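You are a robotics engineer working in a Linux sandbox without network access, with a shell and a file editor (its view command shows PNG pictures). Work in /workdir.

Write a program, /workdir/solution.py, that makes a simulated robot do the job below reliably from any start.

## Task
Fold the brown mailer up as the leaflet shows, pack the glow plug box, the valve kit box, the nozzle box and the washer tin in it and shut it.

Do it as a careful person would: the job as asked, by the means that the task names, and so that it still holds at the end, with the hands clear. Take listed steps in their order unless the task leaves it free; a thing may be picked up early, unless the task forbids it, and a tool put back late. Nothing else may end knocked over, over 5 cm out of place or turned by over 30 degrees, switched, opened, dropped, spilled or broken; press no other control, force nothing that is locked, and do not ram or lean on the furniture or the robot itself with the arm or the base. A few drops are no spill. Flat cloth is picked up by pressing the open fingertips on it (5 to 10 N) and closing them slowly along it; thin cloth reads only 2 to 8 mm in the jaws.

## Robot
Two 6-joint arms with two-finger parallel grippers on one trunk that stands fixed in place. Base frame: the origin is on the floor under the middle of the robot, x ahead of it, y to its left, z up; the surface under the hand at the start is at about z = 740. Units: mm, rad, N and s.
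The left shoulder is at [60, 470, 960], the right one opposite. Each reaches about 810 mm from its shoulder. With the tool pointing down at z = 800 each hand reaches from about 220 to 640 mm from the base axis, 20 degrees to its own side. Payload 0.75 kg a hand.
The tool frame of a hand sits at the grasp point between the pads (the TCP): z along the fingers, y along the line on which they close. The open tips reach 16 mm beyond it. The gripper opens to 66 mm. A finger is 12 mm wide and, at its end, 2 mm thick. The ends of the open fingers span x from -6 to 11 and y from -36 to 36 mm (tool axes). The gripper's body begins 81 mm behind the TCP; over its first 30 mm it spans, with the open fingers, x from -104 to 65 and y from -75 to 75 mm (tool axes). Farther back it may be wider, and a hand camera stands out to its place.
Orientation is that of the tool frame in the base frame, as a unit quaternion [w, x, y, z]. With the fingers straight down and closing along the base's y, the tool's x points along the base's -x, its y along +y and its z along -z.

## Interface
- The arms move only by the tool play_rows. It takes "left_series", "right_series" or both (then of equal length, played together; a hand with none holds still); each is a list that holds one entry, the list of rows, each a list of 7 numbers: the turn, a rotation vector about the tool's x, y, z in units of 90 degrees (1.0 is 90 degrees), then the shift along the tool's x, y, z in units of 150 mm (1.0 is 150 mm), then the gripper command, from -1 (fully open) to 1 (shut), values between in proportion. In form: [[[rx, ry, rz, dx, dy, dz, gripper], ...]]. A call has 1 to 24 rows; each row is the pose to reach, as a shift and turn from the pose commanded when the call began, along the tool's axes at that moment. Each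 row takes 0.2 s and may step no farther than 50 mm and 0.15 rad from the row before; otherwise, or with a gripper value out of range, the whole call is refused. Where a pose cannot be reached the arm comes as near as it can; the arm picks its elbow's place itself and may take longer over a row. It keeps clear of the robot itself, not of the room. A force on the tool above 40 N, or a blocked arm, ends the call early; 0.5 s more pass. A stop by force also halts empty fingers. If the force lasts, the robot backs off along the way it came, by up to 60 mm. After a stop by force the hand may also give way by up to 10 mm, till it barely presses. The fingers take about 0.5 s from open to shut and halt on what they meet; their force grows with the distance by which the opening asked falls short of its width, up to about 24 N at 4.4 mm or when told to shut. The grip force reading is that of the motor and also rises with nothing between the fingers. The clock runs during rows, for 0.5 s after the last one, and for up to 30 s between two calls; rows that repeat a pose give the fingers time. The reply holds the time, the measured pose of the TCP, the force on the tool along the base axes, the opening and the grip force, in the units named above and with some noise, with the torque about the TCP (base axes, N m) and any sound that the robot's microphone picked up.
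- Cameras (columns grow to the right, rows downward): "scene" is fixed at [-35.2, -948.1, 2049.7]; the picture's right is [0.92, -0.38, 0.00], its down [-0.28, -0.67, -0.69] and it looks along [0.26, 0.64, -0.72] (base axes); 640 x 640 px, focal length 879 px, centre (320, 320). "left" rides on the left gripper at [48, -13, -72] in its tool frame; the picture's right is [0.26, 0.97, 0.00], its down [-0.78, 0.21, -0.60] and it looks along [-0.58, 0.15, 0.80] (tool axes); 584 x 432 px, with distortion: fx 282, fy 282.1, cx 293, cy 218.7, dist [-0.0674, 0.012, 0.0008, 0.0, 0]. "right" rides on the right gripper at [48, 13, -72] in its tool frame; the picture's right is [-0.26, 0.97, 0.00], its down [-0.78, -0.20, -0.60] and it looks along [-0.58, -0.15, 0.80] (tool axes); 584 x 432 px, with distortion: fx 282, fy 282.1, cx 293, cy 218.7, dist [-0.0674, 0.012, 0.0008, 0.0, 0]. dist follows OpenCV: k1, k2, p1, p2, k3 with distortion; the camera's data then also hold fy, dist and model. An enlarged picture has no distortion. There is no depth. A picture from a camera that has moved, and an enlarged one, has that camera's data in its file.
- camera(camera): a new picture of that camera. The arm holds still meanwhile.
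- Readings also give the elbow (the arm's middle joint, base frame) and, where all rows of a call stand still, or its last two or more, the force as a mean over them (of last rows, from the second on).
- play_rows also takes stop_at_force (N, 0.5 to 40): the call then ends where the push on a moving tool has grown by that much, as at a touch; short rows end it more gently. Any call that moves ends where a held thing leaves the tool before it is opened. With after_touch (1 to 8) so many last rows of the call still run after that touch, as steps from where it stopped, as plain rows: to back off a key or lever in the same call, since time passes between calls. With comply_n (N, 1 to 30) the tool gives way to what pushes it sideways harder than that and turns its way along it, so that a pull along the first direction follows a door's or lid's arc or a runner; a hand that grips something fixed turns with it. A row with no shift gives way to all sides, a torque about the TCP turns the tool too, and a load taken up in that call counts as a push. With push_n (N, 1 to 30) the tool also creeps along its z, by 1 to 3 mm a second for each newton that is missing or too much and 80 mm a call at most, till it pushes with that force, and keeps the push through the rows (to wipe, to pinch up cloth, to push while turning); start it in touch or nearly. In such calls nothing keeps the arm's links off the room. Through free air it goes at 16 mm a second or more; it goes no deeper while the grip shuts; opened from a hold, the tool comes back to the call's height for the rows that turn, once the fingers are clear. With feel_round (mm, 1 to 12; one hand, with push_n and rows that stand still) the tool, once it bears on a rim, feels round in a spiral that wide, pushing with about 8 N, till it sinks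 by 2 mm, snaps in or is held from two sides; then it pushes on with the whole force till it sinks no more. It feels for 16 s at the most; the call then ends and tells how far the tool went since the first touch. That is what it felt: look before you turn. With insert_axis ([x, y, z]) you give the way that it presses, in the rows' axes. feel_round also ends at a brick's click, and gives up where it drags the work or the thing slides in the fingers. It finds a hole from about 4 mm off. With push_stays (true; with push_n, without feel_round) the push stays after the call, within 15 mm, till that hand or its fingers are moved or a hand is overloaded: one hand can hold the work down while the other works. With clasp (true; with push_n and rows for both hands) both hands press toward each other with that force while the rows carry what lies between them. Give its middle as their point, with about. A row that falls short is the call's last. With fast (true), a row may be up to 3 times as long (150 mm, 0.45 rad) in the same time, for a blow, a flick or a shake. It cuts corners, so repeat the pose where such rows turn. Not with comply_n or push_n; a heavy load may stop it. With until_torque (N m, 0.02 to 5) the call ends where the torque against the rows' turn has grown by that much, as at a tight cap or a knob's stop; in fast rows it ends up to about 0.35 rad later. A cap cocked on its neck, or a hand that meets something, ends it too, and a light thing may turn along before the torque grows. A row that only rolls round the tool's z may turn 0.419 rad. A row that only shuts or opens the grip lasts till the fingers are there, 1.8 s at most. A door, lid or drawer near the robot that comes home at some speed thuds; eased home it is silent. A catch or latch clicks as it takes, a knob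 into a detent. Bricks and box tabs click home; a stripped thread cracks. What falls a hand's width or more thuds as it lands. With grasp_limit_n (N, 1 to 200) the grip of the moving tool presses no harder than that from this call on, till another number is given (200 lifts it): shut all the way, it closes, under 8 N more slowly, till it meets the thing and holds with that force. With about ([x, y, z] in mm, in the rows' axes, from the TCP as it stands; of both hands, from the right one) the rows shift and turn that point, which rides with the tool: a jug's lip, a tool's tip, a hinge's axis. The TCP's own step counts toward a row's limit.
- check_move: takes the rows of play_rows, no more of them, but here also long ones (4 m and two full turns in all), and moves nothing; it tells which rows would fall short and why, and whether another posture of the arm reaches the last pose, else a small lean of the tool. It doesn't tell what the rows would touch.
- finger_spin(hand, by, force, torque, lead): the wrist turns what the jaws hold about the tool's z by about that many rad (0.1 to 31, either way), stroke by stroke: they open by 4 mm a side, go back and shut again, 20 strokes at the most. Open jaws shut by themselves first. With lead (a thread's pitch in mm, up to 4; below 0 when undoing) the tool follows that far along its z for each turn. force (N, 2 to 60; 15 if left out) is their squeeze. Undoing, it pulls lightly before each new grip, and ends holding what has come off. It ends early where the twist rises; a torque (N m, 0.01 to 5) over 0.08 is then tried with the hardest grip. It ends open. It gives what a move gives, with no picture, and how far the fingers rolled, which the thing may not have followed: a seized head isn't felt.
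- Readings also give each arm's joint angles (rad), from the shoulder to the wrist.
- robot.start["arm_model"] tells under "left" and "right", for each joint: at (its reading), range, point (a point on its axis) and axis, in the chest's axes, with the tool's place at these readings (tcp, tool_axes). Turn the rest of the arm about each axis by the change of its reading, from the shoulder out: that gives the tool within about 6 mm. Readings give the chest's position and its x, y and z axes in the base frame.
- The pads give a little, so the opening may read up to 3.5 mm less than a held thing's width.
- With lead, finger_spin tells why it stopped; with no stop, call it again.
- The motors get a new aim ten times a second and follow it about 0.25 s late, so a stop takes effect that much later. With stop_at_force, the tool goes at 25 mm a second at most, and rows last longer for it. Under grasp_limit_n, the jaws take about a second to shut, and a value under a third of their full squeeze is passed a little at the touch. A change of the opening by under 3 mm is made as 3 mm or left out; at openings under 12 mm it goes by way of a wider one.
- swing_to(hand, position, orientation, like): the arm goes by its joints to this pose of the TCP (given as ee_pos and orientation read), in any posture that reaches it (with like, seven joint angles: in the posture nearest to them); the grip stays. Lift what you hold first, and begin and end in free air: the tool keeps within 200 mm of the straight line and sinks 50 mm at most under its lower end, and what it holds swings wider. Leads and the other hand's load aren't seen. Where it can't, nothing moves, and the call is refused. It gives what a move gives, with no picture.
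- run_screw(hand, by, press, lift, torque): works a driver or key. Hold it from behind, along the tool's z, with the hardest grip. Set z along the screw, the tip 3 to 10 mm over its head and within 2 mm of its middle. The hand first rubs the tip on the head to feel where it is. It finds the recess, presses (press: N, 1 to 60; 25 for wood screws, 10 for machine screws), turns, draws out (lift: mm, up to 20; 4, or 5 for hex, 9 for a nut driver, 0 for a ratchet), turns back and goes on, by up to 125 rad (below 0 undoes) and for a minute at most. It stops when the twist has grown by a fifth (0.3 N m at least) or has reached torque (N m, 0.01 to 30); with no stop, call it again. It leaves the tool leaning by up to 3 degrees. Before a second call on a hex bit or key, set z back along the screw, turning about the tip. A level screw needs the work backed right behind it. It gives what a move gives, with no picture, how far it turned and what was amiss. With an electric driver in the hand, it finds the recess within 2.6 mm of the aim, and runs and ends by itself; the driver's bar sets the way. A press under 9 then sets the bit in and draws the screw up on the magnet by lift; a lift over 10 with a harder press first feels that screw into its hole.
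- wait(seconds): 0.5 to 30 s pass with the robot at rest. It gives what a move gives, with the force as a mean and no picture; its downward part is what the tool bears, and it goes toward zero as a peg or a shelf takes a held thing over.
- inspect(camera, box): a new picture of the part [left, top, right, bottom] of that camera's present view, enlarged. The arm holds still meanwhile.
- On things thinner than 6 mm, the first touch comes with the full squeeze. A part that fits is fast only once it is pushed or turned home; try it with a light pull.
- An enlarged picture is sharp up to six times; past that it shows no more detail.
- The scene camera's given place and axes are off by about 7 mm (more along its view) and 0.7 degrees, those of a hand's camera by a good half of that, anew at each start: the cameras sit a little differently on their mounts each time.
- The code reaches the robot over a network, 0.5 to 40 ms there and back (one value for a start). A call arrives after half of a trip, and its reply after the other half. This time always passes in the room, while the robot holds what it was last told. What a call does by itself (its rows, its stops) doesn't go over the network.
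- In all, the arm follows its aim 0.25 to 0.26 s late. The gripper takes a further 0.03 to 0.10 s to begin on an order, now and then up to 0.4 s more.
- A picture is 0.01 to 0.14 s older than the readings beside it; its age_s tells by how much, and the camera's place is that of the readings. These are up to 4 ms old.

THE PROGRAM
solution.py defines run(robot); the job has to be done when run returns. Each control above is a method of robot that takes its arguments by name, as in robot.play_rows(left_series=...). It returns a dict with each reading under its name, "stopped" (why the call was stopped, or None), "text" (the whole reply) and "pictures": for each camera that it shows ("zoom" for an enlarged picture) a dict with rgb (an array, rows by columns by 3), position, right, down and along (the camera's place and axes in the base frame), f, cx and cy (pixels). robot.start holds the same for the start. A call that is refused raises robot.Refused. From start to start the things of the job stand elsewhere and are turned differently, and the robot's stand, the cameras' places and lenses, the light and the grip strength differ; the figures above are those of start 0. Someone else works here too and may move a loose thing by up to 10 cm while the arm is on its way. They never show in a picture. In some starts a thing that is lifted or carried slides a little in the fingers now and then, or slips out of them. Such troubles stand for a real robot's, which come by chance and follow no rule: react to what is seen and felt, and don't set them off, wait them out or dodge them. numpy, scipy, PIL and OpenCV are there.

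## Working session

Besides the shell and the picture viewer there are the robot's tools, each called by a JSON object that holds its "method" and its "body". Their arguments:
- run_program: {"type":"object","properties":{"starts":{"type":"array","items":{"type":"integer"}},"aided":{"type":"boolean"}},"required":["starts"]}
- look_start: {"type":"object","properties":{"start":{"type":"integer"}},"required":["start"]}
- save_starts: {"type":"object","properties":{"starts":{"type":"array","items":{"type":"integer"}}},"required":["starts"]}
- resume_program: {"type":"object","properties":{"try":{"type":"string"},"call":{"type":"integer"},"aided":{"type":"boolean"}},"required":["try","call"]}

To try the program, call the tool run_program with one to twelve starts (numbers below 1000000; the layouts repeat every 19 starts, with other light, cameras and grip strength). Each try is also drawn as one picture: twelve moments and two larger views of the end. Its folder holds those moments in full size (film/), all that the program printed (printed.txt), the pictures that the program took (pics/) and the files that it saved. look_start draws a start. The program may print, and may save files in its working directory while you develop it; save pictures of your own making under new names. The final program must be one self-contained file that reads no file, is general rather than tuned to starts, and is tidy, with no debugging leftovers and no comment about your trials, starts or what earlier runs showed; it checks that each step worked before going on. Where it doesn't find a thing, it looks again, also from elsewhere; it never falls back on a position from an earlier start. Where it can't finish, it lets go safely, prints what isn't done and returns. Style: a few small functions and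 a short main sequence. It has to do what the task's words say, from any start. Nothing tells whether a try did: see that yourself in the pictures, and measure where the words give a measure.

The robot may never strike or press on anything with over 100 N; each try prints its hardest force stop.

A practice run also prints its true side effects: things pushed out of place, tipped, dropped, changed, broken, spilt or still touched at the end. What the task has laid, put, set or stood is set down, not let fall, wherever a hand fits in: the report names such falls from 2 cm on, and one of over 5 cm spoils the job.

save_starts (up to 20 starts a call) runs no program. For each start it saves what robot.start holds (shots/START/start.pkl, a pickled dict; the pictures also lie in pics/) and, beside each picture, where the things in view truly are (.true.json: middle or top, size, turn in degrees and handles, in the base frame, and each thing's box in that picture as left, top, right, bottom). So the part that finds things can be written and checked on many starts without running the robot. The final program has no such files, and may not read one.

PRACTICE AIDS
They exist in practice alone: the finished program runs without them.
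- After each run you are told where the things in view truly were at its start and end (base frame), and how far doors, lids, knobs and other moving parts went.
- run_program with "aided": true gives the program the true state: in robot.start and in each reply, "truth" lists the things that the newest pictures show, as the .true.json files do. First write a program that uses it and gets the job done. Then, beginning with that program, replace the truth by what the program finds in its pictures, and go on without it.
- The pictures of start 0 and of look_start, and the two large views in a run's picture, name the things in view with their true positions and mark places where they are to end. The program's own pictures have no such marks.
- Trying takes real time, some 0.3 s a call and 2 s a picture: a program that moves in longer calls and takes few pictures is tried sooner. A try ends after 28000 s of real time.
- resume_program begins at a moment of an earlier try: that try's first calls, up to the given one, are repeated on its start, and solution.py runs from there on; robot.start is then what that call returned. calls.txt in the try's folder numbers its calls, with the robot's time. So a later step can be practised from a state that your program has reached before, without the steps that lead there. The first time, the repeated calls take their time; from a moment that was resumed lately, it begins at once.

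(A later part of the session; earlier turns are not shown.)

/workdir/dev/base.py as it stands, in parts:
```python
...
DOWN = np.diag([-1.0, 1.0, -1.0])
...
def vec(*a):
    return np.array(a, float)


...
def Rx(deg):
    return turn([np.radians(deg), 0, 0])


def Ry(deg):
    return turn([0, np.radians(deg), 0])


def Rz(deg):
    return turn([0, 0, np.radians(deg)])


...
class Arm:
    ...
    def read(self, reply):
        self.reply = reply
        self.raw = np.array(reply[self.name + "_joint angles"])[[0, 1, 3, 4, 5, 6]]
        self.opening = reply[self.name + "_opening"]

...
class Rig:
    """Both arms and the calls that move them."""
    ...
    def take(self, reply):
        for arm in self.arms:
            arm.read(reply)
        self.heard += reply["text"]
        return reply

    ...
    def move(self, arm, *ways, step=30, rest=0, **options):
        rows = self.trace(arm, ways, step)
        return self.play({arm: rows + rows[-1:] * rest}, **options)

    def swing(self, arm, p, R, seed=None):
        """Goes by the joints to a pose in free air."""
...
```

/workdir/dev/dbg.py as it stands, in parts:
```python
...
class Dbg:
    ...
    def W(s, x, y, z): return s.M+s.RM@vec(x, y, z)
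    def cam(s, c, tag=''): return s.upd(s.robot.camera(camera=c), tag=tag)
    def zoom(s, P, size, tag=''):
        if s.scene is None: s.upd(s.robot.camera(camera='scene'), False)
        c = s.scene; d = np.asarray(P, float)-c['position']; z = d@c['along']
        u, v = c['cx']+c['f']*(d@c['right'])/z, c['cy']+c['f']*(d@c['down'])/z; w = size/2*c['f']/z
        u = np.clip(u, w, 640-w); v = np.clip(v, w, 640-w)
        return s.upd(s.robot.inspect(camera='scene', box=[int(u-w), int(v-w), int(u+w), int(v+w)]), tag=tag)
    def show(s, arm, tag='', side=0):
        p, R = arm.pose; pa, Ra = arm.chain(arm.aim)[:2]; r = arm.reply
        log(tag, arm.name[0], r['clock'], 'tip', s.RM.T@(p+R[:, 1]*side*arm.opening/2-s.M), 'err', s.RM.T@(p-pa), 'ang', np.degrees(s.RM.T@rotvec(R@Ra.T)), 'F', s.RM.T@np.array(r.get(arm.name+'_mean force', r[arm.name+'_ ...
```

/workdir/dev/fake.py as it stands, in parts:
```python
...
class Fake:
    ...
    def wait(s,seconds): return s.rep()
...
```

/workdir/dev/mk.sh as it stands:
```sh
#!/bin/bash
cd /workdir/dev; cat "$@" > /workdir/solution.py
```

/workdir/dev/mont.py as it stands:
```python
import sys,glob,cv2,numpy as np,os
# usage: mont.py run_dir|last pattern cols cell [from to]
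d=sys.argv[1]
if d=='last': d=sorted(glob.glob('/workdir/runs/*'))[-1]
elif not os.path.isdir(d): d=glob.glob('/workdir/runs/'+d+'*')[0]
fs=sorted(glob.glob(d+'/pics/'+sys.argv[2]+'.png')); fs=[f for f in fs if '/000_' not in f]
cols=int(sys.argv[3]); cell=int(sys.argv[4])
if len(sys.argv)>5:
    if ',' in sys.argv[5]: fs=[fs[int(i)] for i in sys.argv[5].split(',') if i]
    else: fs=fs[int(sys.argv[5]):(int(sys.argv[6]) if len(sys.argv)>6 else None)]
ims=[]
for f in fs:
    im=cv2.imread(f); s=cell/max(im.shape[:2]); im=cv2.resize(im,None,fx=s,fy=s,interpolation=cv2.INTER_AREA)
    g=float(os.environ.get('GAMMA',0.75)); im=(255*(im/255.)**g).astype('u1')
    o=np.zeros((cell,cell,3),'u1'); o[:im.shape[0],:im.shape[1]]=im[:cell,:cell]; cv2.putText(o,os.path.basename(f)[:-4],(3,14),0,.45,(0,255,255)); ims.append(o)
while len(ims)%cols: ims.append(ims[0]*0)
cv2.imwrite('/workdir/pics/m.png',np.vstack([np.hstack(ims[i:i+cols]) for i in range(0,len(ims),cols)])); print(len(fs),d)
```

{"method": "run_program", "body": {"starts": [5], "aided": true}}

```text
start 5: the program ran to its end; ended at 33 s after 31 calls; force stops 0; side effects: mailer is still touched; picture: runs/011_start5/film.png
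truly, at the start (base frame, mm): brown mailer middle [372.0, 10.0, 741.0], turned -89.0 degrees; glow plug box middle [288.0, -296.0, 762.0], turned 87.0 degrees; brown mailer inside top [376.0, 10.0, 743.0], turned -89.0 degrees; valve kit box middle [348.0, -333.0, 761.0], turned 87.0 degrees; nozzle box middle [462.0, -354.0, 762.0], turned 81.0 degrees; washer tin middle [422.0, -269.0, 761.0], turned 84.0 degrees; brown mailer front wall middle [290.0, 8.0, 741.0], turned to 0.0 degrees (shut 90.0, open 0.0); brown mailer right front ear middle [293.0, -105.0, 741.0], turned to -0.0 degrees (shut 90.0, open 0.0); spares board middle [379.0, -306.0, 746.0], turned 84.0 degrees; blue cloth middle [291.0, -491.0, 758.0], its own corners [[414.0, -477.0, 751.0], [360.0, -548.0, 741.0], [197.0, -462.0, 741.0], [310.0, -402.0, 748.0]], 26% lying open; brown mailer right outer wall middle [375.0, -113.0, 741.0], turned to -0.0 degrees (shut 90.0, open 0.0); brown mailer left front ear middle [289.0, 122.0, 741.0], turned to -0.0 degrees (shut 90.0, open 0.0); brown mailer right wall top middle [375.0, -145.0, 741.0], turned to 0.0 degrees (shut 90.0, open 0.0); brown mailer left outer wall middle [370.0, 132.0, 741.0], turned to -0.0 degrees (shut 90.0, open 0.0); brown mailer back wall middle [456.0, 11.0, 741.0], turned to -0.0 degrees (shut 90.0, open 0.0); brown mailer right inner wall middle [376.0, -177.0, 741.0], turned to 0.0 degrees (shut 90.0, open 0.0)
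truly, at the end (base frame, mm): brown mailer middle [363.0, 8.0, 741.0], turned -92.0 degrees; glow plug box middle [288.0, -296.0, 762.0], turned 87.0 degrees; brown mailer inside top [367.0, 8.0, 743.0], turned -92.0 degrees; valve kit box middle [348.0, -333.0, 761.0], turned 87.0 degrees; nozzle box middle [462.0, -354.0, 762.0], turned 81.0 degrees; washer tin middle [422.0, -269.0, 761.0], turned 84.0 degrees; brown mailer front wall middle [280.0, 11.0, 741.0], turned to 0.0 degrees (shut 90.0, open 0.0); brown mailer right outer wall middle [360.0, -114.0, 742.0], turned to 0.0 degrees (shut 90.0, open 0.0); brown mailer right front ear middle [278.0, -103.0, 742.0], turned to 0.0 degrees (shut 90.0, open 0.0); brown mailer right wall top middle [359.0, -147.0, 742.0], turned to -0.0 degrees (shut 90.0, open 0.0); brown mailer left front ear middle [285.0, 124.0, 742.0], turned to 0.0 degrees (shut 90.0, open 0.0); brown mailer right back ear middle [441.0, -108.0, 742.0], turned to 0.0 degrees (shut 90.0, open 0.0); brown mailer right inner wall middle [358.0, -178.0, 742.0], turned to -0.0 degrees (shut 90.0, open 0.0); brown mailer back wall middle [446.0, 6.0, 742.0], turned to -0.0 degrees (shut 90.0, open 0.0); brown mailer left outer wall middle [366.0, 131.0, 742.0], turned to 0.1 degrees (shut 90.0, open 0.0); brown mailer left wall top middle [367.0, 163.0, 742.0], turned to 0.0 degrees (shut 90.0, open 0.0)
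truly, parts that move: brown mailer front wall turns from 90 (shut) to 0 (open) degrees: 0 at the start, 0 to 0.1 on the way, 0 at the end; brown mailer right front ear turns from 90 (shut) to 0 (open) degrees: -0 at the start, -0 to -0 on the way, 0 at the end; brown mailer right outer wall turns from 90 (shut) to 0 (open) degrees: -0 at the start, -0 to -0 on the way, 0 at the end; brown mailer left front ear turns from 90 (shut) to 0 (open) degrees: -0 at the start, -0 to -0 on the way, 0 at the end; brown mailer right wall top turns from 90 (shut) to 0 (open) degrees: 0 at the start, 0 to 0 on the way, -0 at the end; brown mailer left outer wall turns from 90 (shut) to 0 (open) degrees: -0 at the start, -0 to 0.1 on the way, 0.1 at the end; brown mailer back wall turns from 90 (shut) to 0 (open) degrees: -0 at the start, -0 to -0 on the way, -0 at the end; brown mailer right inner wall turns from 90 (shut) to 0 (open) degrees: 0 at the start, 0 to 0 on the way, -0 at the end
```

```bash
cd /workdir; cat $(ls -d runs/* | tail -1)/log.txt; python3 dev/mont.py last '*' 4 330
```

```text
 r 7.0 tip [19.1  1.8  4.3] err [-0.9  1.8  1.3] ang [ 0.3 -0.3  0.5] F [-4.9 -4.5  6.7] op 0.0 25.5
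 r 9.1 tip [ 2.  -3.3  4.2] err [ 7.  -3.3  1.2] ang [ 0.  -0.5 -0.5] F [ 8.3  4.8 -0.6] op 0.0 25.9
     [([358.0, 8.0, 741.0], -89.0, 0)]
     [([357.0, 8.0, 742.0], -89.0, 0)]
 r 12.3 tip [-25.8 -59.8   3.4] err [-0.8  0.2  0.4] ang [ 0.2 -0.4  0.4] F [-3.9 -5.2 17.4] op 0.0 25.3
     [([359.0, 10.0, 741.0], -89.0, 0)]
 l 16.8 tip [-118.3   28.5    3.4] err [-8.1 -1.5 11.3] ang [0.3 0.2 0.1] F [-13.2  20.9  22.3] op 64.5 0.0
 l 17.7 tip [-118.3   28.3    4.3] err [-8.2 -1.7 12. ] ang [0.2 0.5 0.1] F [-14.   16.4  20.3] op 64.2 0.1
 l 18.6 tip [-118.    28.1    3.8] err [-7.9 -1.9 11.5] ang [0.2 0.5 0. ] F [-14.9  14.1  20.8] op 64.2 0.1
     [([359.0, 10.0, 741.0], -90.0, 0)]
2 l 19.8 tip [-104.9   25.4    2.9] err [ 6.6 -2.5  9.3] ang [-1.  -0.6  0.3] F [-4.9  2.1 -0.4] op 66.0 0.1
     [([363.0, 8.0, 741.0], -92.0, 0)]
5 l 20.9 tip [-102.9   26.4    4.3] err [13.3  0.9  7.7] ang [-0.8 -0.8  0.9] F [-2.2  1.7 -2. ] op 66.0 0.1
     [([363.0, 8.0, 741.0], -92.0, 0)]
10 l 22.2 tip [-101.4   27.2    6.7] err [14.2  1.6  5.1] ang [-0.8 -0.8  0.8] F [ 1.5 -3.6 -4.5] op 66.0 0.0
     [([363.0, 8.0, 741.0], -92.0, 0)]
15 l 23.6 tip [-100.2   29.     9.5] err [14.3  3.5  2.8] ang [-0.5 -0.7  1. ] F [-1.3 -0.2 -4.9] op 66.0 0.0
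     [([363.0, 8.0, 741.0], -92.0, 0)]
20 l 24.9 tip [-99.   29.8  14.8] err [14.   4.3  3.4] ang [-0.5 -0.7  1.1] F [-0.5  0.6 -4.7] op 66.0 0.0
     [([363.0, 8.0, 741.0], -92.0, 0)]
30 l 26.8 tip [-96.3  29.3  21.9] err [12.5  3.4  1.3] ang [-0.5 -0.7  1. ] F [-1.  -0.1 -4. ] op 66.0 0.0
     [([363.0, 8.0, 741.0], -92.0, 0)]
   free  [([363.0, 8.0, 741.0], -92.0, 0)]
   free5  [([363.0, 8.0, 741.0], -92.0, 0)]
12 /workdir/runs/011_start5
```

```bash
cd /workdir/dev; cat > e8.py <<'EOF'
def run(robot):
    rig = Rig(robot); d = Dbg(rig); L, Rt = rig.arms
    L.zero = vec(-10.42, -12.45, 16.8, 44.39, -31.78, 29.46)/1000; Rt.zero = vec(-8.47, 1.78, -2.83, 23.02, -1.35, -53.94)/1000
    M, RM = d.M, d.RM; W = lambda *a: M+RM@vec(*a)
    Rr = RM@Rz(50)@Ry(-45)@Rz(-50)@DOWN
    R = RM@Rx(-45)@DOWN; T = R@vec(0, 33, 0)
    rig.swing(L, W(175, 110, 140), R)
    rig.swing(Rt, W(100, -20, 120), Rr)
    rig.move(Rt, (W(150, 20, 15), None, 0), rest=1)
    rig.move(Rt, (W(150, 20, 3),), (None, None, None, vec(0, 0, -9)), (None, None, None, vec(0, 0, -18)), step=4, rest=1); d.show(Rt); d.cam('left')
    M, RM = d.M, d.RM
    rig.move(L, (W(175, 144, 15)-T, R, 66), rest=1)
    rig.move(L, (W(175, 144, 0)-T,), (None, None, None, vec(0, 0, -3)), step=4, rest=1); d.show(L, '', 1)
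    rig.move(L, (W(175, 132, 0)-T,), step=3, rest=1); d.show(L, '', 1)
    for n in (3, 6):
        rig.move(L, (None, None, None, RM@vec(0, -n, -3)), rest=1); d.show(L, '', 1)
    d.cam('left'); d.zoom(W(175, 132, 10), 120)
    def at(a, n):
        c, s = np.cos(np.radians(a)), np.sin(np.radians(a))
        return (W(175, 82+50*c, 50*s)-T, None, None, RM@vec(0, -n*c, 0))
    for a in (0, 3, 6, 10, 15, 20, 30):
        rig.move(L, at(a, 6), step=2, rest=1); d.show(L, str(a), 1)
        d.cam('left')
    rig.move(L, (W(175, 150, 30)-T, None, None, vec(0, 0, 0))); d.cam('left', 'free')
    rig.take(robot.wait(seconds=5)); d.cam('left', 'free5')
EOF
./mk.sh base.py dbg.py e8.py; python3 fake.py 5
```

```text
ok 5 18 calls 26 s
```

{"method": "run_program", "body": {"starts": [5], "aided": true}}

```text
start 5: the program ran to its end; ended at 29 s after 30 calls; force stops 0; side effects: mailer lid is still touched; picture: runs/012_start5/film.png
truly, at the start (base frame, mm): brown mailer middle [372.0, 10.0, 741.0], turned -89.0 degrees; glow plug box middle [288.0, -296.0, 762.0], turned 87.0 degrees; brown mailer inside top [376.0, 10.0, 743.0], turned -89.0 degrees; valve kit box middle [348.0, -333.0, 761.0], turned 87.0 degrees; nozzle box middle [462.0, -354.0, 762.0], turned 81.0 degrees; washer tin middle [422.0, -269.0, 761.0], turned 84.0 degrees; brown mailer front wall middle [290.0, 8.0, 741.0], turned to 0.0 degrees (shut 90.0, open 0.0); brown mailer right front ear middle [293.0, -105.0, 741.0], turned to -0.0 degrees (shut 90.0, open 0.0); spares board middle [379.0, -306.0, 746.0], turned 84.0 degrees; blue cloth middle [291.0, -491.0, 758.0], its own corners [[414.0, -477.0, 751.0], [360.0, -548.0, 741.0], [197.0, -462.0, 741.0],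 [310.0, -402.0, 748.0]], 26% lying open; brown mailer right outer wall middle [375.0, -113.0, 741.0], turned to -0.0 degrees (shut 90.0, open 0.0); brown mailer left front ear middle [289.0, 122.0, 741.0], turned to -0.0 degrees (shut 90.0, open 0.0); brown mailer right wall top middle [375.0, -145.0, 741.0], turned to 0.0 degrees (shut 90.0, open 0.0); brown mailer left outer wall middle [370.0, 132.0, 741.0], turned to -0.0 degrees (shut 90.0, open 0.0); brown mailer back wall middle [456.0, 11.0, 741.0], turned to -0.0 degrees (shut 90.0, open 0.0); brown mailer right inner wall middle [376.0, -177.0, 741.0], turned to 0.0 degrees (shut 90.0, open 0.0)
truly, at the end (base frame, mm): brown mailer middle [373.0, 10.0, 742.0], turned -89.0 degrees; glow plug box middle [288.0, -296.0, 762.0], turned 87.0 degrees; brown mailer inside top [377.0, 10.0, 743.0], turned -89.0 degrees; valve kit box middle [348.0, -333.0, 761.0], turned 87.0 degrees; nozzle box middle [462.0, -354.0, 762.0], turned 81.0 degrees; washer tin middle [422.0, -269.0, 761.0], turned 84.0 degrees; brown mailer lid middle [538.0, 13.0, 741.0], turned to 0.0 degrees (shut 90.0, open 0.0); brown mailer back wall middle [456.0, 12.0, 741.0], turned to -0.0 degrees (shut 90.0, open 0.0); brown mailer left lid wing middle [536.0, 116.0, 742.0], turned to 0.0 degrees (shut 90.0, open 0.0); brown mailer tuck flap middle [615.0, 15.0, 741.0], turned to 0.0 degrees (shut 90.0, open 0.0); brown mailer left back ear middle [453.0, 125.0, 742.0], turned to 0.0 degrees (shut 90.0, open 0.0); brown mailer right lid wing middle [540.0, -90.0, 742.0], turned to 0.0 degrees (shut 90.0, open 0.0); brown mailer right back ear middle [457.0, -102.0, 742.0], turned to 0.0 degrees (shut 90.0, open 0.0); brown mailer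 left outer wall middle [371.0, 133.0, 742.0], turned to 0.0 degrees (shut 90.0, open 0.0); brown mailer left wall top middle [370.0, 165.0, 742.0], turned to -0.0 degrees (shut 90.0, open 0.0); brown mailer left inner wall middle [370.0, 197.0, 742.0], turned to -0.0 degrees (shut 90.0, open 0.0)
truly, parts that move: brown mailer front wall turns from 90 (shut) to 0 (open) degrees: 0 at the start, 0 to 0 on the way, 0 at the end; brown mailer right front ear turns from 90 (shut) to 0 (open) degrees: -0 at the start, -0 to -0 on the way, -0 at the end; brown mailer right outer wall turns from 90 (shut) to 0 (open) degrees: -0 at the start, -0 to -0 on the way, 0 at the end; brown mailer left front ear turns from 90 (shut) to 0 (open) degrees: -0 at the start, -0 to -0 on the way, -0 at the end; brown mailer right wall top turns from 90 (shut) to 0 (open) degrees: 0 at the start, 0 to 0 on the way, 0 at the end; brown mailer left outer wall turns from 90 (shut) to 0 (open) degrees: -0 at the start, -0 to -0 on the way, 0 at the end; brown mailer back wall turns from 90 (shut) to 0 (open) degrees: -0 at the start, -0 to -0 on the way, -0 at the end; brown mailer right inner wall turns from 90 (shut) to 0 (open) degrees: 0 at the start, 0 to 0 on the way, 0 at the end
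```

```bash
cd /workdir; cat $(ls -d runs/* | tail -1)/log.txt; python3 dev/mont.py last '*' 4 330
```

```text
 r 7.5 tip [152.1  20.3   6.1] err [2.1 0.3 3.1] ang [ 0.  -0.2  0.4] F [-3.8 -3.3 16. ] op 0.0 25.5
     [([373.0, 10.0, 742.0], -89.0, 0)]
 l 10.8 tip [176.1 143.7   3.6] err [ 0.8 -0.1  3.6] ang [-0.2 -0.5 -0.3] F [-9.   4.3  7.8] op 65.7 0.0
 l 12.5 tip [180.8 140.4   2.6] err [6.  8.5 2.5] ang [-0.  -0.4  0.8] F [-11.1   8.2   7.5] op 65.7 0.1
 l 13.4 tip [181.4 138.8   3.6] err [6.5 6.9 3.5] ang [ 0.  -0.5  0.8] F [-6.3  8.2  8.1] op 65.7 0.1
 l 14.3 tip [177.2 129.9   3.6] err [ 1.9 -2.   3.7] ang [-0.2 -0.5 -0.2] F [-6.   6.5  5.4] op 66.0 0.2
     [([373.0, 10.0, 742.0], -89.0, 0)]
     [([373.0, 10.0, 742.0], -89.0, 0)]
0 l 15.3 tip [177.2 129.9   3.6] err [ 1.9 -2.   3.7] ang [-0.2 -0.5 -0.2] F [-3.7  5.7  3.3] op 66.0 0.0
     [([373.0, 10.0, 742.0], -89.0, 0)]
3 l 16.4 tip [177.  129.3   5.4] err [ 1.6 -2.6  2.8] ang [-0.1 -0.6 -0.2] F [ 5.6  2.7 -5.7] op 66.0 0.1
     [([373.0, 10.0, 742.0], -89.0, 0)]
6 l 17.5 tip [177.3 128.9   8.9] err [ 1.9 -2.8  3.7] ang [-0.2 -0.7 -0.3] F [11.5 -1.3 -6.5] op 66.0 0.0
    LLW=4 [([373.0, 10.0, 742.0], -89.0, 0)]
10 l 18.7 tip [176.5 127.7  12.2] err [ 1.  -3.4  3.6] ang [-0.3 -0.7 -0.4] F [11.4 -0.4 -6.8] op 66.0 0.0
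    LLW=8 [([373.0, 10.0, 742.0], -89.0, 0)]
15 l 20.0 tip [176.5 127.1  16.4] err [ 1.  -3.   3.6] ang [-0.3 -0.7 -0.4] F [ 8.3 -0.1 -7.2] op 66.0 0.1
    LLW=14 [([373.0, 10.0, 742.0], -89.0, 0)]
20 l 21.3 tip [165.4 112.   21.7] err [-10.4 -16.8   4.8] ang [-0.5 -0.  -1.9] F [-0.2  0.1 -3.9] op 66.0 0.0
     [([373.0, 10.0, 742.0], -89.0, 0)]
30 l 23.1 tip [167.5 111.5  29.1] err [ -8.1 -13.6   4.3] ang [-0.5 -0.1 -1.4] F [-0.1  0.3 -4.9] op 66.0 0.1
     [([373.0, 10.0, 742.0], -89.0, 0)]
   free  [([373.0, 10.0, 742.0], -89.0, 0)]
   free5  [([373.0, 10.0, 742.0], -89.0, 0)]
12 /workdir/runs/012_start5
```

```bash
cd /workdir/dev; python3 - <<'EOF'
s=open('e8.py').read()
i=s.index("    for n in (3, 6):")
s=s[:i]+'''    for n in (4, 8):
        rig.move(L, (None, None, None, RM@vec(0, -n, -3)), rest=1)
    d.show(L, '', 1)
    def at(a, n, r=50):
        c, s = np.cos(np.radians(a)), np.sin(np.radians(a))
        return (W(175, 81+r*c, 2+r*s)-T, None, None, RM@vec(0, -n*c, -n*s))
    for a in (3, 10, 15, 20, 25, 30, 35, 40, 45):
        rig.move(L, at(a, 9), step=3, rest=1); d.show(L, str(a), 1)
        d.cam('left')
    rig.move(L, at(45, 0, 65)); d.cam('left', 'free')
    rig.take(robot.wait(seconds=5)); d.cam('left', 'free5')
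    for top in (70, 90, 120, 150, 170):
        rig.move(L, at(0, 0, 62), at(2, 0, 40), step=10)
        rig.move(L, *[at(a, 0, 40) for a in range(10, top+1, 10)], step=8, rest=1); d.show(L, str(top), 1); d.cam('left', str(top))
        rig.move(L, *[at(a, 0, 40) for a in range(top-10, 5, -10)], step=8, rest=1); d.cam('left', 'free')
        if top == 90: break
    rig.take(robot.wait(seconds=20)); d.cam('left', 'free20')
'''
open('e9.py','w').write(s)
EOF
./mk.sh base.py dbg.py e9.py; python3 fake.py 5
```

```text
ok 5 27 calls 40 s
```

{"method": "run_program", "body": {"starts": [5], "aided": true}}

```text
start 5: the program ran to its end; ended at 64 s after 44 calls; force stops 0; side effects: mailer lid is still touched; picture: runs/013_start5/film.png
truly, at the start (base frame, mm): brown mailer middle [372.0, 10.0, 741.0], turned -89.0 degrees; glow plug box middle [288.0, -296.0, 762.0], turned 87.0 degrees; brown mailer inside top [376.0, 10.0, 743.0], turned -89.0 degrees; valve kit box middle [348.0, -333.0, 761.0], turned 87.0 degrees; nozzle box middle [462.0, -354.0, 762.0], turned 81.0 degrees; washer tin middle [422.0, -269.0, 761.0], turned 84.0 degrees; brown mailer front wall middle [290.0, 8.0, 741.0], turned to 0.0 degrees (shut 90.0, open 0.0); brown mailer right front ear middle [293.0, -105.0, 741.0], turned to -0.0 degrees (shut 90.0, open 0.0); spares board middle [379.0, -306.0, 746.0], turned 84.0 degrees; blue cloth middle [291.0, -491.0, 758.0], its own corners [[414.0, -477.0, 751.0], [360.0, -548.0, 741.0], [197.0, -462.0, 741.0], [310.0, -402.0, 748.0]], 26% lying open; brown mailer right outer wall middle [375.0, -113.0, 741.0], turned to -0.0 degrees (shut 90.0, open 0.0); brown mailer left front ear middle [289.0, 122.0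, 741.0], turned to -0.0 degrees (shut 90.0, open 0.0); brown mailer right wall top middle [375.0, -145.0, 741.0], turned to 0.0 degrees (shut 90.0, open 0.0); brown mailer left outer wall middle [370.0, 132.0, 741.0], turned to -0.0 degrees (shut 90.0, open 0.0); brown mailer back wall middle [456.0, 11.0, 741.0], turned to -0.0 degrees (shut 90.0, open 0.0); brown mailer right inner wall middle [376.0, -177.0, 741.0], turned to 0.0 degrees (shut 90.0, open 0.0)
truly, at the end (base frame, mm): brown mailer middle [374.0, 11.0, 742.0], turned -90.0 degrees; glow plug box middle [288.0, -296.0, 762.0], turned 87.0 degrees; brown mailer inside top [378.0, 11.0, 743.0], turned -90.0 degrees; valve kit box middle [348.0, -333.0, 761.0], turned 87.0 degrees; nozzle box middle [462.0, -354.0, 762.0], turned 81.0 degrees; washer tin middle [422.0, -269.0, 761.0], turned 84.0 degrees; brown mailer lid middle [539.0, 12.0, 741.0], turned to 0.0 degrees (shut 90.0, open 0.0); brown mailer left lid wing middle [539.0, 115.0, 743.0], turned to 4.4 degrees (shut 90.0, open 0.0); brown mailer back wall middle [458.0, 12.0, 741.0], turned to -0.0 degrees (shut 90.0, open 0.0); brown mailer left back ear middle [456.0, 125.0, 742.0], turned to 0.0 degrees (shut 90.0, open 0.0); brown mailer tuck flap middle [617.0, 12.0, 742.0], turned to 0.0 degrees (shut 90.0, open 0.0); brown mailer right lid wing middle [540.0, -91.0, 742.0], turned to 0.0 degrees (shut 90.0, open 0.0); brown mailer right back ear middle [456.0, -102.0, 742.0], turned to 0.0 degrees (shut 90.0, open 0.0); brown mailer left outer wall middle [374.0, 134.0, 742.0], turned to 0.0 degrees (shut 90.0, open 0.0); brown mailer left wall top middle [374.0, 166.0, 742.0], turned to -0.0 degrees (shut 90.0, open 0.0); brown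 mailer left inner wall middle [374.0, 198.0, 742.0], turned to -0.0 degrees (shut 90.0, open 0.0)
truly, parts that move: brown mailer front wall turns from 90 (shut) to 0 (open) degrees: 0 at the start, 0 to 0 on the way, 0 at the end; brown mailer right front ear turns from 90 (shut) to 0 (open) degrees: -0 at the start, -0 to -0 on the way, -0 at the end; brown mailer right outer wall turns from 90 (shut) to 0 (open) degrees: -0 at the start, -0 to -0 on the way, 0 at the end; brown mailer left front ear turns from 90 (shut) to 0 (open) degrees: -0 at the start, -0 to -0 on the way, -0 at the end; brown mailer right wall top turns from 90 (shut) to 0 (open) degrees: 0 at the start, 0 to 0 on the way, 0 at the end; brown mailer left outer wall turns from 90 (shut) to 0 (open) degrees: -0 at the start, -0 to -0 on the way, 0 at the end; brown mailer back wall turns from 90 (shut) to 0 (open) degrees: -0 at the start, -0 to -0 on the way, -0 at the end; brown mailer right inner wall turns from 90 (shut) to 0 (open) degrees: 0 at the start, 0 to 0 on the way, 0 at the end
```

```bash
cd /workdir; cat $(ls -d runs/* | tail -1)/log.txt; python3 dev/mont.py last '*' 4 330 5 17
```

```text
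 r 7.5 tip [152.6  20.4   6.6] err [2.6 0.4 3.6] ang [ 0.  -0.2  0.3] F [-6.4 -4.9 18.1] op 0.0 25.2
     [([373.0, 10.0, 742.0], -89.0, 0)]
 l 10.8 tip [175.6 143.1   3.9] err [ 0.4 -0.6  4. ] ang [-0.4 -0.3 -0.2] F [-10.3   4.9   8.2] op 65.7 0.0
 l 12.5 tip [181.2 140.4   3.6] err [6.3 8.6 3.6] ang [-0.3 -0.3  0.6] F [-11.3   9.1   9. ] op 65.7 0.1
 l 14.3 tip [177.1 129.4   3.4] err [ 1.7 -2.6  3.4] ang [-0.1 -0.6 -0.3] F [-7.3 10.1  6.2] op 66.0 0.1
3 l 15.4 tip [178.  128.7   8.4] err [ 2.6 -2.1  3.8] ang [-0.3 -0.8 -0.2] F [10.5  4.  -5.7] op 66.0 0.7
    LLW=4 [([373.0, 10.0, 742.0], -89.0, 0)]
10 l 16.7 tip [177.9 128.3  13. ] err [ 2.5 -1.8  2.5] ang [-0.4 -0.9 -0.2] F [ 8.6  2.3 -6.2] op 66.0 0.0
    LLW=10 [([373.0, 10.0, 742.0], -89.0, 0)]
15 l 17.9 tip [157.5 104.4  15.7] err [-18.5 -24.6   1. ] ang [-0.7  0.4 -2.8] F [ 0.9  0.4 -4.5] op 66.0 0.1
     [([373.0, 10.0, 742.0], -89.0, 0)]
20 l 19.0 tip [158.9 104.4  19.2] err [-17.1 -23.3   0.4] ang [-0.6  0.1 -2.6] F [ 0.5 -0.1 -5.1] op 66.0 0.1
     [([373.0, 10.0, 742.0], -89.0, 0)]
25 l 20.1 tip [158.8 105.2  21.3] err [-17.  -21.   -1.7] ang [-0.4  0.4 -2.3] F [ 1.5 -1.1 -5. ] op 66.0 0.0
     [([373.0, 10.0, 742.0], -89.0, 0)]
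30 l 21.3 tip [159.3 105.7  23.5] err [-16.5 -18.6  -3.5] ang [-0.1  0.6 -2.3] F [-1.3  0.3 -4.2] op 66.0 0.1
     [([373.0, 10.0, 742.0], -89.0, 0)]
35 l 22.4 tip [159.7 105.3  24.8] err [-16.  -16.6  -5.9] ang [-0.1  0.7 -2.3] F [-0.4  0.2 -5.3] op 66.0 0.1
     [([373.0, 10.0, 742.0], -89.0, 0)]
40 l 23.5 tip [160.5 103.9  27. ] err [-15.  -15.5  -7.2] ang [ 0.2  0.8 -2.1] F [-2.1  1.5 -5.7] op 66.0 0.2
     [([373.0, 10.0, 742.0], -89.0, 0)]
45 l 24.6 tip [161.6 102.3  29.5] err [-14.  -14.1  -7.9] ang [ 0.2  0.7 -2.1] F [ 1.4 -0.4 -4.3] op 66.0 0.0
     [([373.0, 10.0, 742.0], -89.0, 0)]
   free  [([373.0, 10.0, 742.0], -89.0, 0)]
   free5  [([373.0, 10.0, 742.0], -89.0, 0)]
70 l 35.2 tip [173.9  93.1  41.5] err [-1.4 -1.6  2. ] ang [-0.1 -0.2 -0.5] F [-10.9   5.9   2.8] op 66.0 0.0
   70  [([373.0, 10.0, 742.0], -89.0, 0)]
   free  [([373.0, 10.0, 742.0], -89.0, 0)]
90 l 41.4 tip [173.6  79.8  43.4] err [-1.6 -1.1  1.5] ang [-0.3 -0.1 -0.4] F [-10.9   7.2   1.8] op 66.0 0.1
   90 LLW=4 [([374.0, 11.0, 742.0], -90.0, 0)]
   free LLW=4 [([374.0, 11.0, 742.0], -90.0, 0)]
   free20 LLW=4 [([374.0, 11.0, 742.0], -90.0, 0)]
12 /workdir/runs/013_start5
```

```bash
cd /workdir; ls; ls dev runs; cat dev/base.py
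```

```text
dev
geo.py
pics
rect.py
runs
shots
solution.py
start0
dev:
a2.py
a3.py
a4.py
a5.py
a6.py
base.py
dbg.py
e1.py
e2.py
e3.py
e4.py
e5.py
e6.py
e7.py
e8.py
e9.py
fake.py
fits.pkl
kin0.py
lib0.py
mk.sh
mont.py
vis0.py

runs:
002_start8
003_start5
004_start5
005_start5
006_start16
007_start16
007_start5
008_start5
009_start5
010_start5
011_start5
012_start5
013_start5
import cv2
import numpy as np
from scipy.ndimage import map_coordinates
from scipy.optimize import least_squares
from scipy.spatial.transform import Rotation

TABLE = 740.0
TIP = np.array([1.5, 0.0, 15.5])
DOWN = np.diag([-1.0, 1.0, -1.0])
GIVE = np.array([10.0, 3.35, 3.0, 15.0, 12.0, 70.0]) * 1e-3


class Failed(Exception):
    """A step that could not be done."""


def vec(*a):
    return np.array(a, float)


def turn(v):
    return Rotation.from_rotvec(v).as_matrix()


def rotvec(R):
    return Rotation.from_matrix(R).as_rotvec()


def Rx(deg):
    return turn([np.radians(deg), 0, 0])


def Ry(deg):
    return turn([0, np.radians(deg), 0])


def Rz(deg):
    return turn([0, 0, np.radians(deg)])


def cross(a, b):
    return a[..., [1, 2, 0]] * b[..., [2, 0, 1]] - a[..., [2, 0, 1]] * b[..., [1, 2, 0]]


class Arm:
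    """One arm. Poses are those of the point between the fingertips, corrected by the joints' zero errors."""

    def __init__(self, name, start):
        model, six = start["arm_model"][name], [0, 1, 3, 4, 5, 6]
        chest = vec(*start["chest position"])
        self.name, self.side = name, 1 if name == "left" else -1
        self.q0, self.limits = np.array(model["at"])[six], np.array(model["range"])[six]
        self.points, axes = np.array(model["point"])[six] + chest, np.array(model["axis"], float)[six]
        self.axes = axes / np.linalg.norm(axes, axis=1)[:, None]
        self.R0 = Rotation.from_matrix(np.array(model["tool_axes"]).T).as_matrix()
        self.p0 = np.array(model["tcp"]) + chest + self.R0 @ TIP
        self.zero, self.lean, self.load = np.zeros(6), np.zeros(6), np.zeros(3)
        self.read(start)
        self.resync()

    def read(self, reply):
        self.reply = reply
        self.raw = np.array(reply[self.name + "_joint angles"])[[0, 1, 3, 4, 5, 6]]
        self.opening = reply[self.name + "_opening"]

    def resync(self):
        R = Rotation.from_quat(np.roll(self.reply[self.name + "_orientation"], -1)).as_matrix()
        self.cmd = (vec(*self.reply[self.name + "_ee_pos"]), R)
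        self.aim, self.load, self.gap = self.q, np.zeros(3), self.opening

    @property
    def q(self):
        return self.raw + self.zero

    @property
    def pose(self):
        return self.chain(self.q)[:2]

    def chain(self, q):
        """Tip position, tool axes, joint axes and joint points."""
        R, t, axes, points = np.eye(3), np.zeros(3), [], []
        for E, axis, point in zip(turn(self.axes * (q - self.q0)[:, None]), self.axes, self.points):
            axes.append(R @ axis)
            points.append(R @ point + t)
            t, R = t + R @ (point - E @ point), R @ E
        return R @ self.p0 + t, R @ self.R0, np.array(axes), np.array(points)

    def solve(self, p, R, q):
        """Joint angles for a pose, near q, and how far they miss it."""
        for _ in range(40):
            p1, R1, axes, points = self.chain(q)
            miss = np.r_[p - p1, 200 * rotvec(R @ R1.T)]
            if np.linalg.norm(miss) < 0.05:
                break
            J = np.vstack([cross(axes, p1 - points).T, 200 * axes.T])
            d = J.T @ np.linalg.solve(J @ J.T + 4 * np.eye(6), miss)
            q = np.clip(q + d * min(1, 0.3 / np.abs(d).max()), self.limits[:, 0] + 0.1, self.limits[:, 1] - 0.1)
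        return q, np.linalg.norm(miss)

    def seed(self, p, R):
        """The elbow-up posture for a pose that keeps farthest from the joints' ends."""
        wrist = p - 215 * R[:, 2] - self.points[0]
        waist = np.arctan2(wrist[1], wrist[0]) * self.axes[0, 2]
        tries = [self.solve(p, R, vec(waist, 0.2, 1.6, roll, 1.2, spin)) for roll in (0, 1.2, -1.2) for spin in (0, 2, -2)]
        return min(tries, key=lambda t: t[1] + abs(t[0][3]) / 10)[0]

    def order(self, q, load):
        """The TCP pose to command so that the sagging, sticking joints end at q and press with load."""
        p, R, axes, points = self.chain(q)
        weight = lambda at, kg: -9.81e-3 * kg * cross(axes, at - points)[:, 2]
        torque = (weight((points[1] + points[2]) / 2, 0.8) * vec(0, 1, 0, 0, 0, 0)
                  + weight((points[2] + points[4]) / 2, 0.75) * vec(0, 1, 1, 0, 0, 0)
                  + weight(p - R @ vec(13, 0, 130), 0.9) - cross(axes, p - points) @ load / 1000)
        sag = GIVE * torque + vec(0, -0.0037, 0, 0, -0.001, 0)
        friction = vec(4.6, 3 + 1.25 * abs(torque[1]), 7.6, 2, 2, 5) * 1e-3
        p, R = self.chain(q - self.zero - sag + friction * self.lean)[:2]
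        return p - R @ TIP, R


class Rig:
    """Both arms and the calls that move them."""

    def __init__(self, robot):
        self.robot, self.heard = robot, ""
        self.left, self.right = self.arms = [Arm(name, robot.start) for name in ("left", "right")]

    def take(self, reply):
        for arm in self.arms:
            arm.read(reply)
        self.heard += reply["text"]
        return reply

    def trace(self, arm, ways, step, q=None):
        """Joint angles, opening and load for each row along waypoints (position, axes, opening, load)."""
        q = arm.aim if q is None else q
        (p, R), gap, load, rows = arm.chain(q)[:2], arm.gap, arm.load, []
        for way in ways:
            p1, R1, gap1, load1 = [b if a is None else a for a, b in zip((*way, None, None, None), (p, R, gap, load))]
            d = rotvec(R.T @ R1)
            n = int(max(1, np.ceil(np.linalg.norm(p1 - p) / step), np.ceil(np.linalg.norm(d) / min(0.11, step / 90))))
            for f in np.arange(1, n + 1) / n:
                q, miss = arm.solve(p + (p1 - p) * f, R @ turn(d * f), q)
                if miss > 1:
                    raise Failed(f"the {arm.name} hand cannot reach {np.round(p1)}")
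                rows.append((q, gap + (gap1 - gap) * f, load + (load1 - load) * f))
            p, R, gap, load = p1, R1, gap1, load1
        return rows

    def play(self, plans, **options):
        """Runs rows of joint angles for one or both arms."""
        n = max(map(len, plans.values()))
        for first in range(0, n, 24):
            series = {}
            for arm, rows in plans.items():
                (p0, R0), out = arm.cmd, []
                for k in range(first, min(n, first + 24)):
                    q, arm.gap, arm.load = rows[min(k, len(rows) - 1)]
                    arm.lean, arm.aim = np.clip(arm.lean + (q - arm.aim) / 0.002, -1, 1), q
                    p, R = arm.cmd = arm.order(q, arm.load)
                    grip = np.clip(1 - arm.gap / 33, -1, 1)
                    out.append(np.r_[rotvec(R0.T @ R) / (np.pi / 2), R0.T @ (p - p0) / 150, grip].tolist())
                series[arm.name + "_series"] = [out]
            reply = self.take(self.robot.play_rows(**series, **options))
            if reply["stopped"] or "out of reach" in reply["text"]:
                for arm in plans:
                    arm.resync()
                return False
        return True

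    def move(self, arm, *ways, step=30, rest=0, **options):
        rows = self.trace(arm, ways, step)
        return self.play({arm: rows + rows[-1:] * rest}, **options)

    def swing(self, arm, p, R, seed=None):
        """Goes by the joints to a pose in free air."""
        q, miss = arm.solve(p, R, arm.seed(p, R) if seed is None else seed)
        if miss > 1:
            raise Failed(f"the {arm.name} hand cannot reach {np.round(p)}")
        arm.lean, arm.aim, arm.load = np.sign(q - arm.q), q, np.zeros(3)
        p, R = arm.cmd = arm.order(q, arm.load)
        self.take(self.robot.swing_to(hand=arm.name, position=p.tolist(), like=np.insert(q, 2, 0).tolist(),
                                      orientation=np.roll(Rotation.from_matrix(R).as_quat(), 1).tolist()))
```

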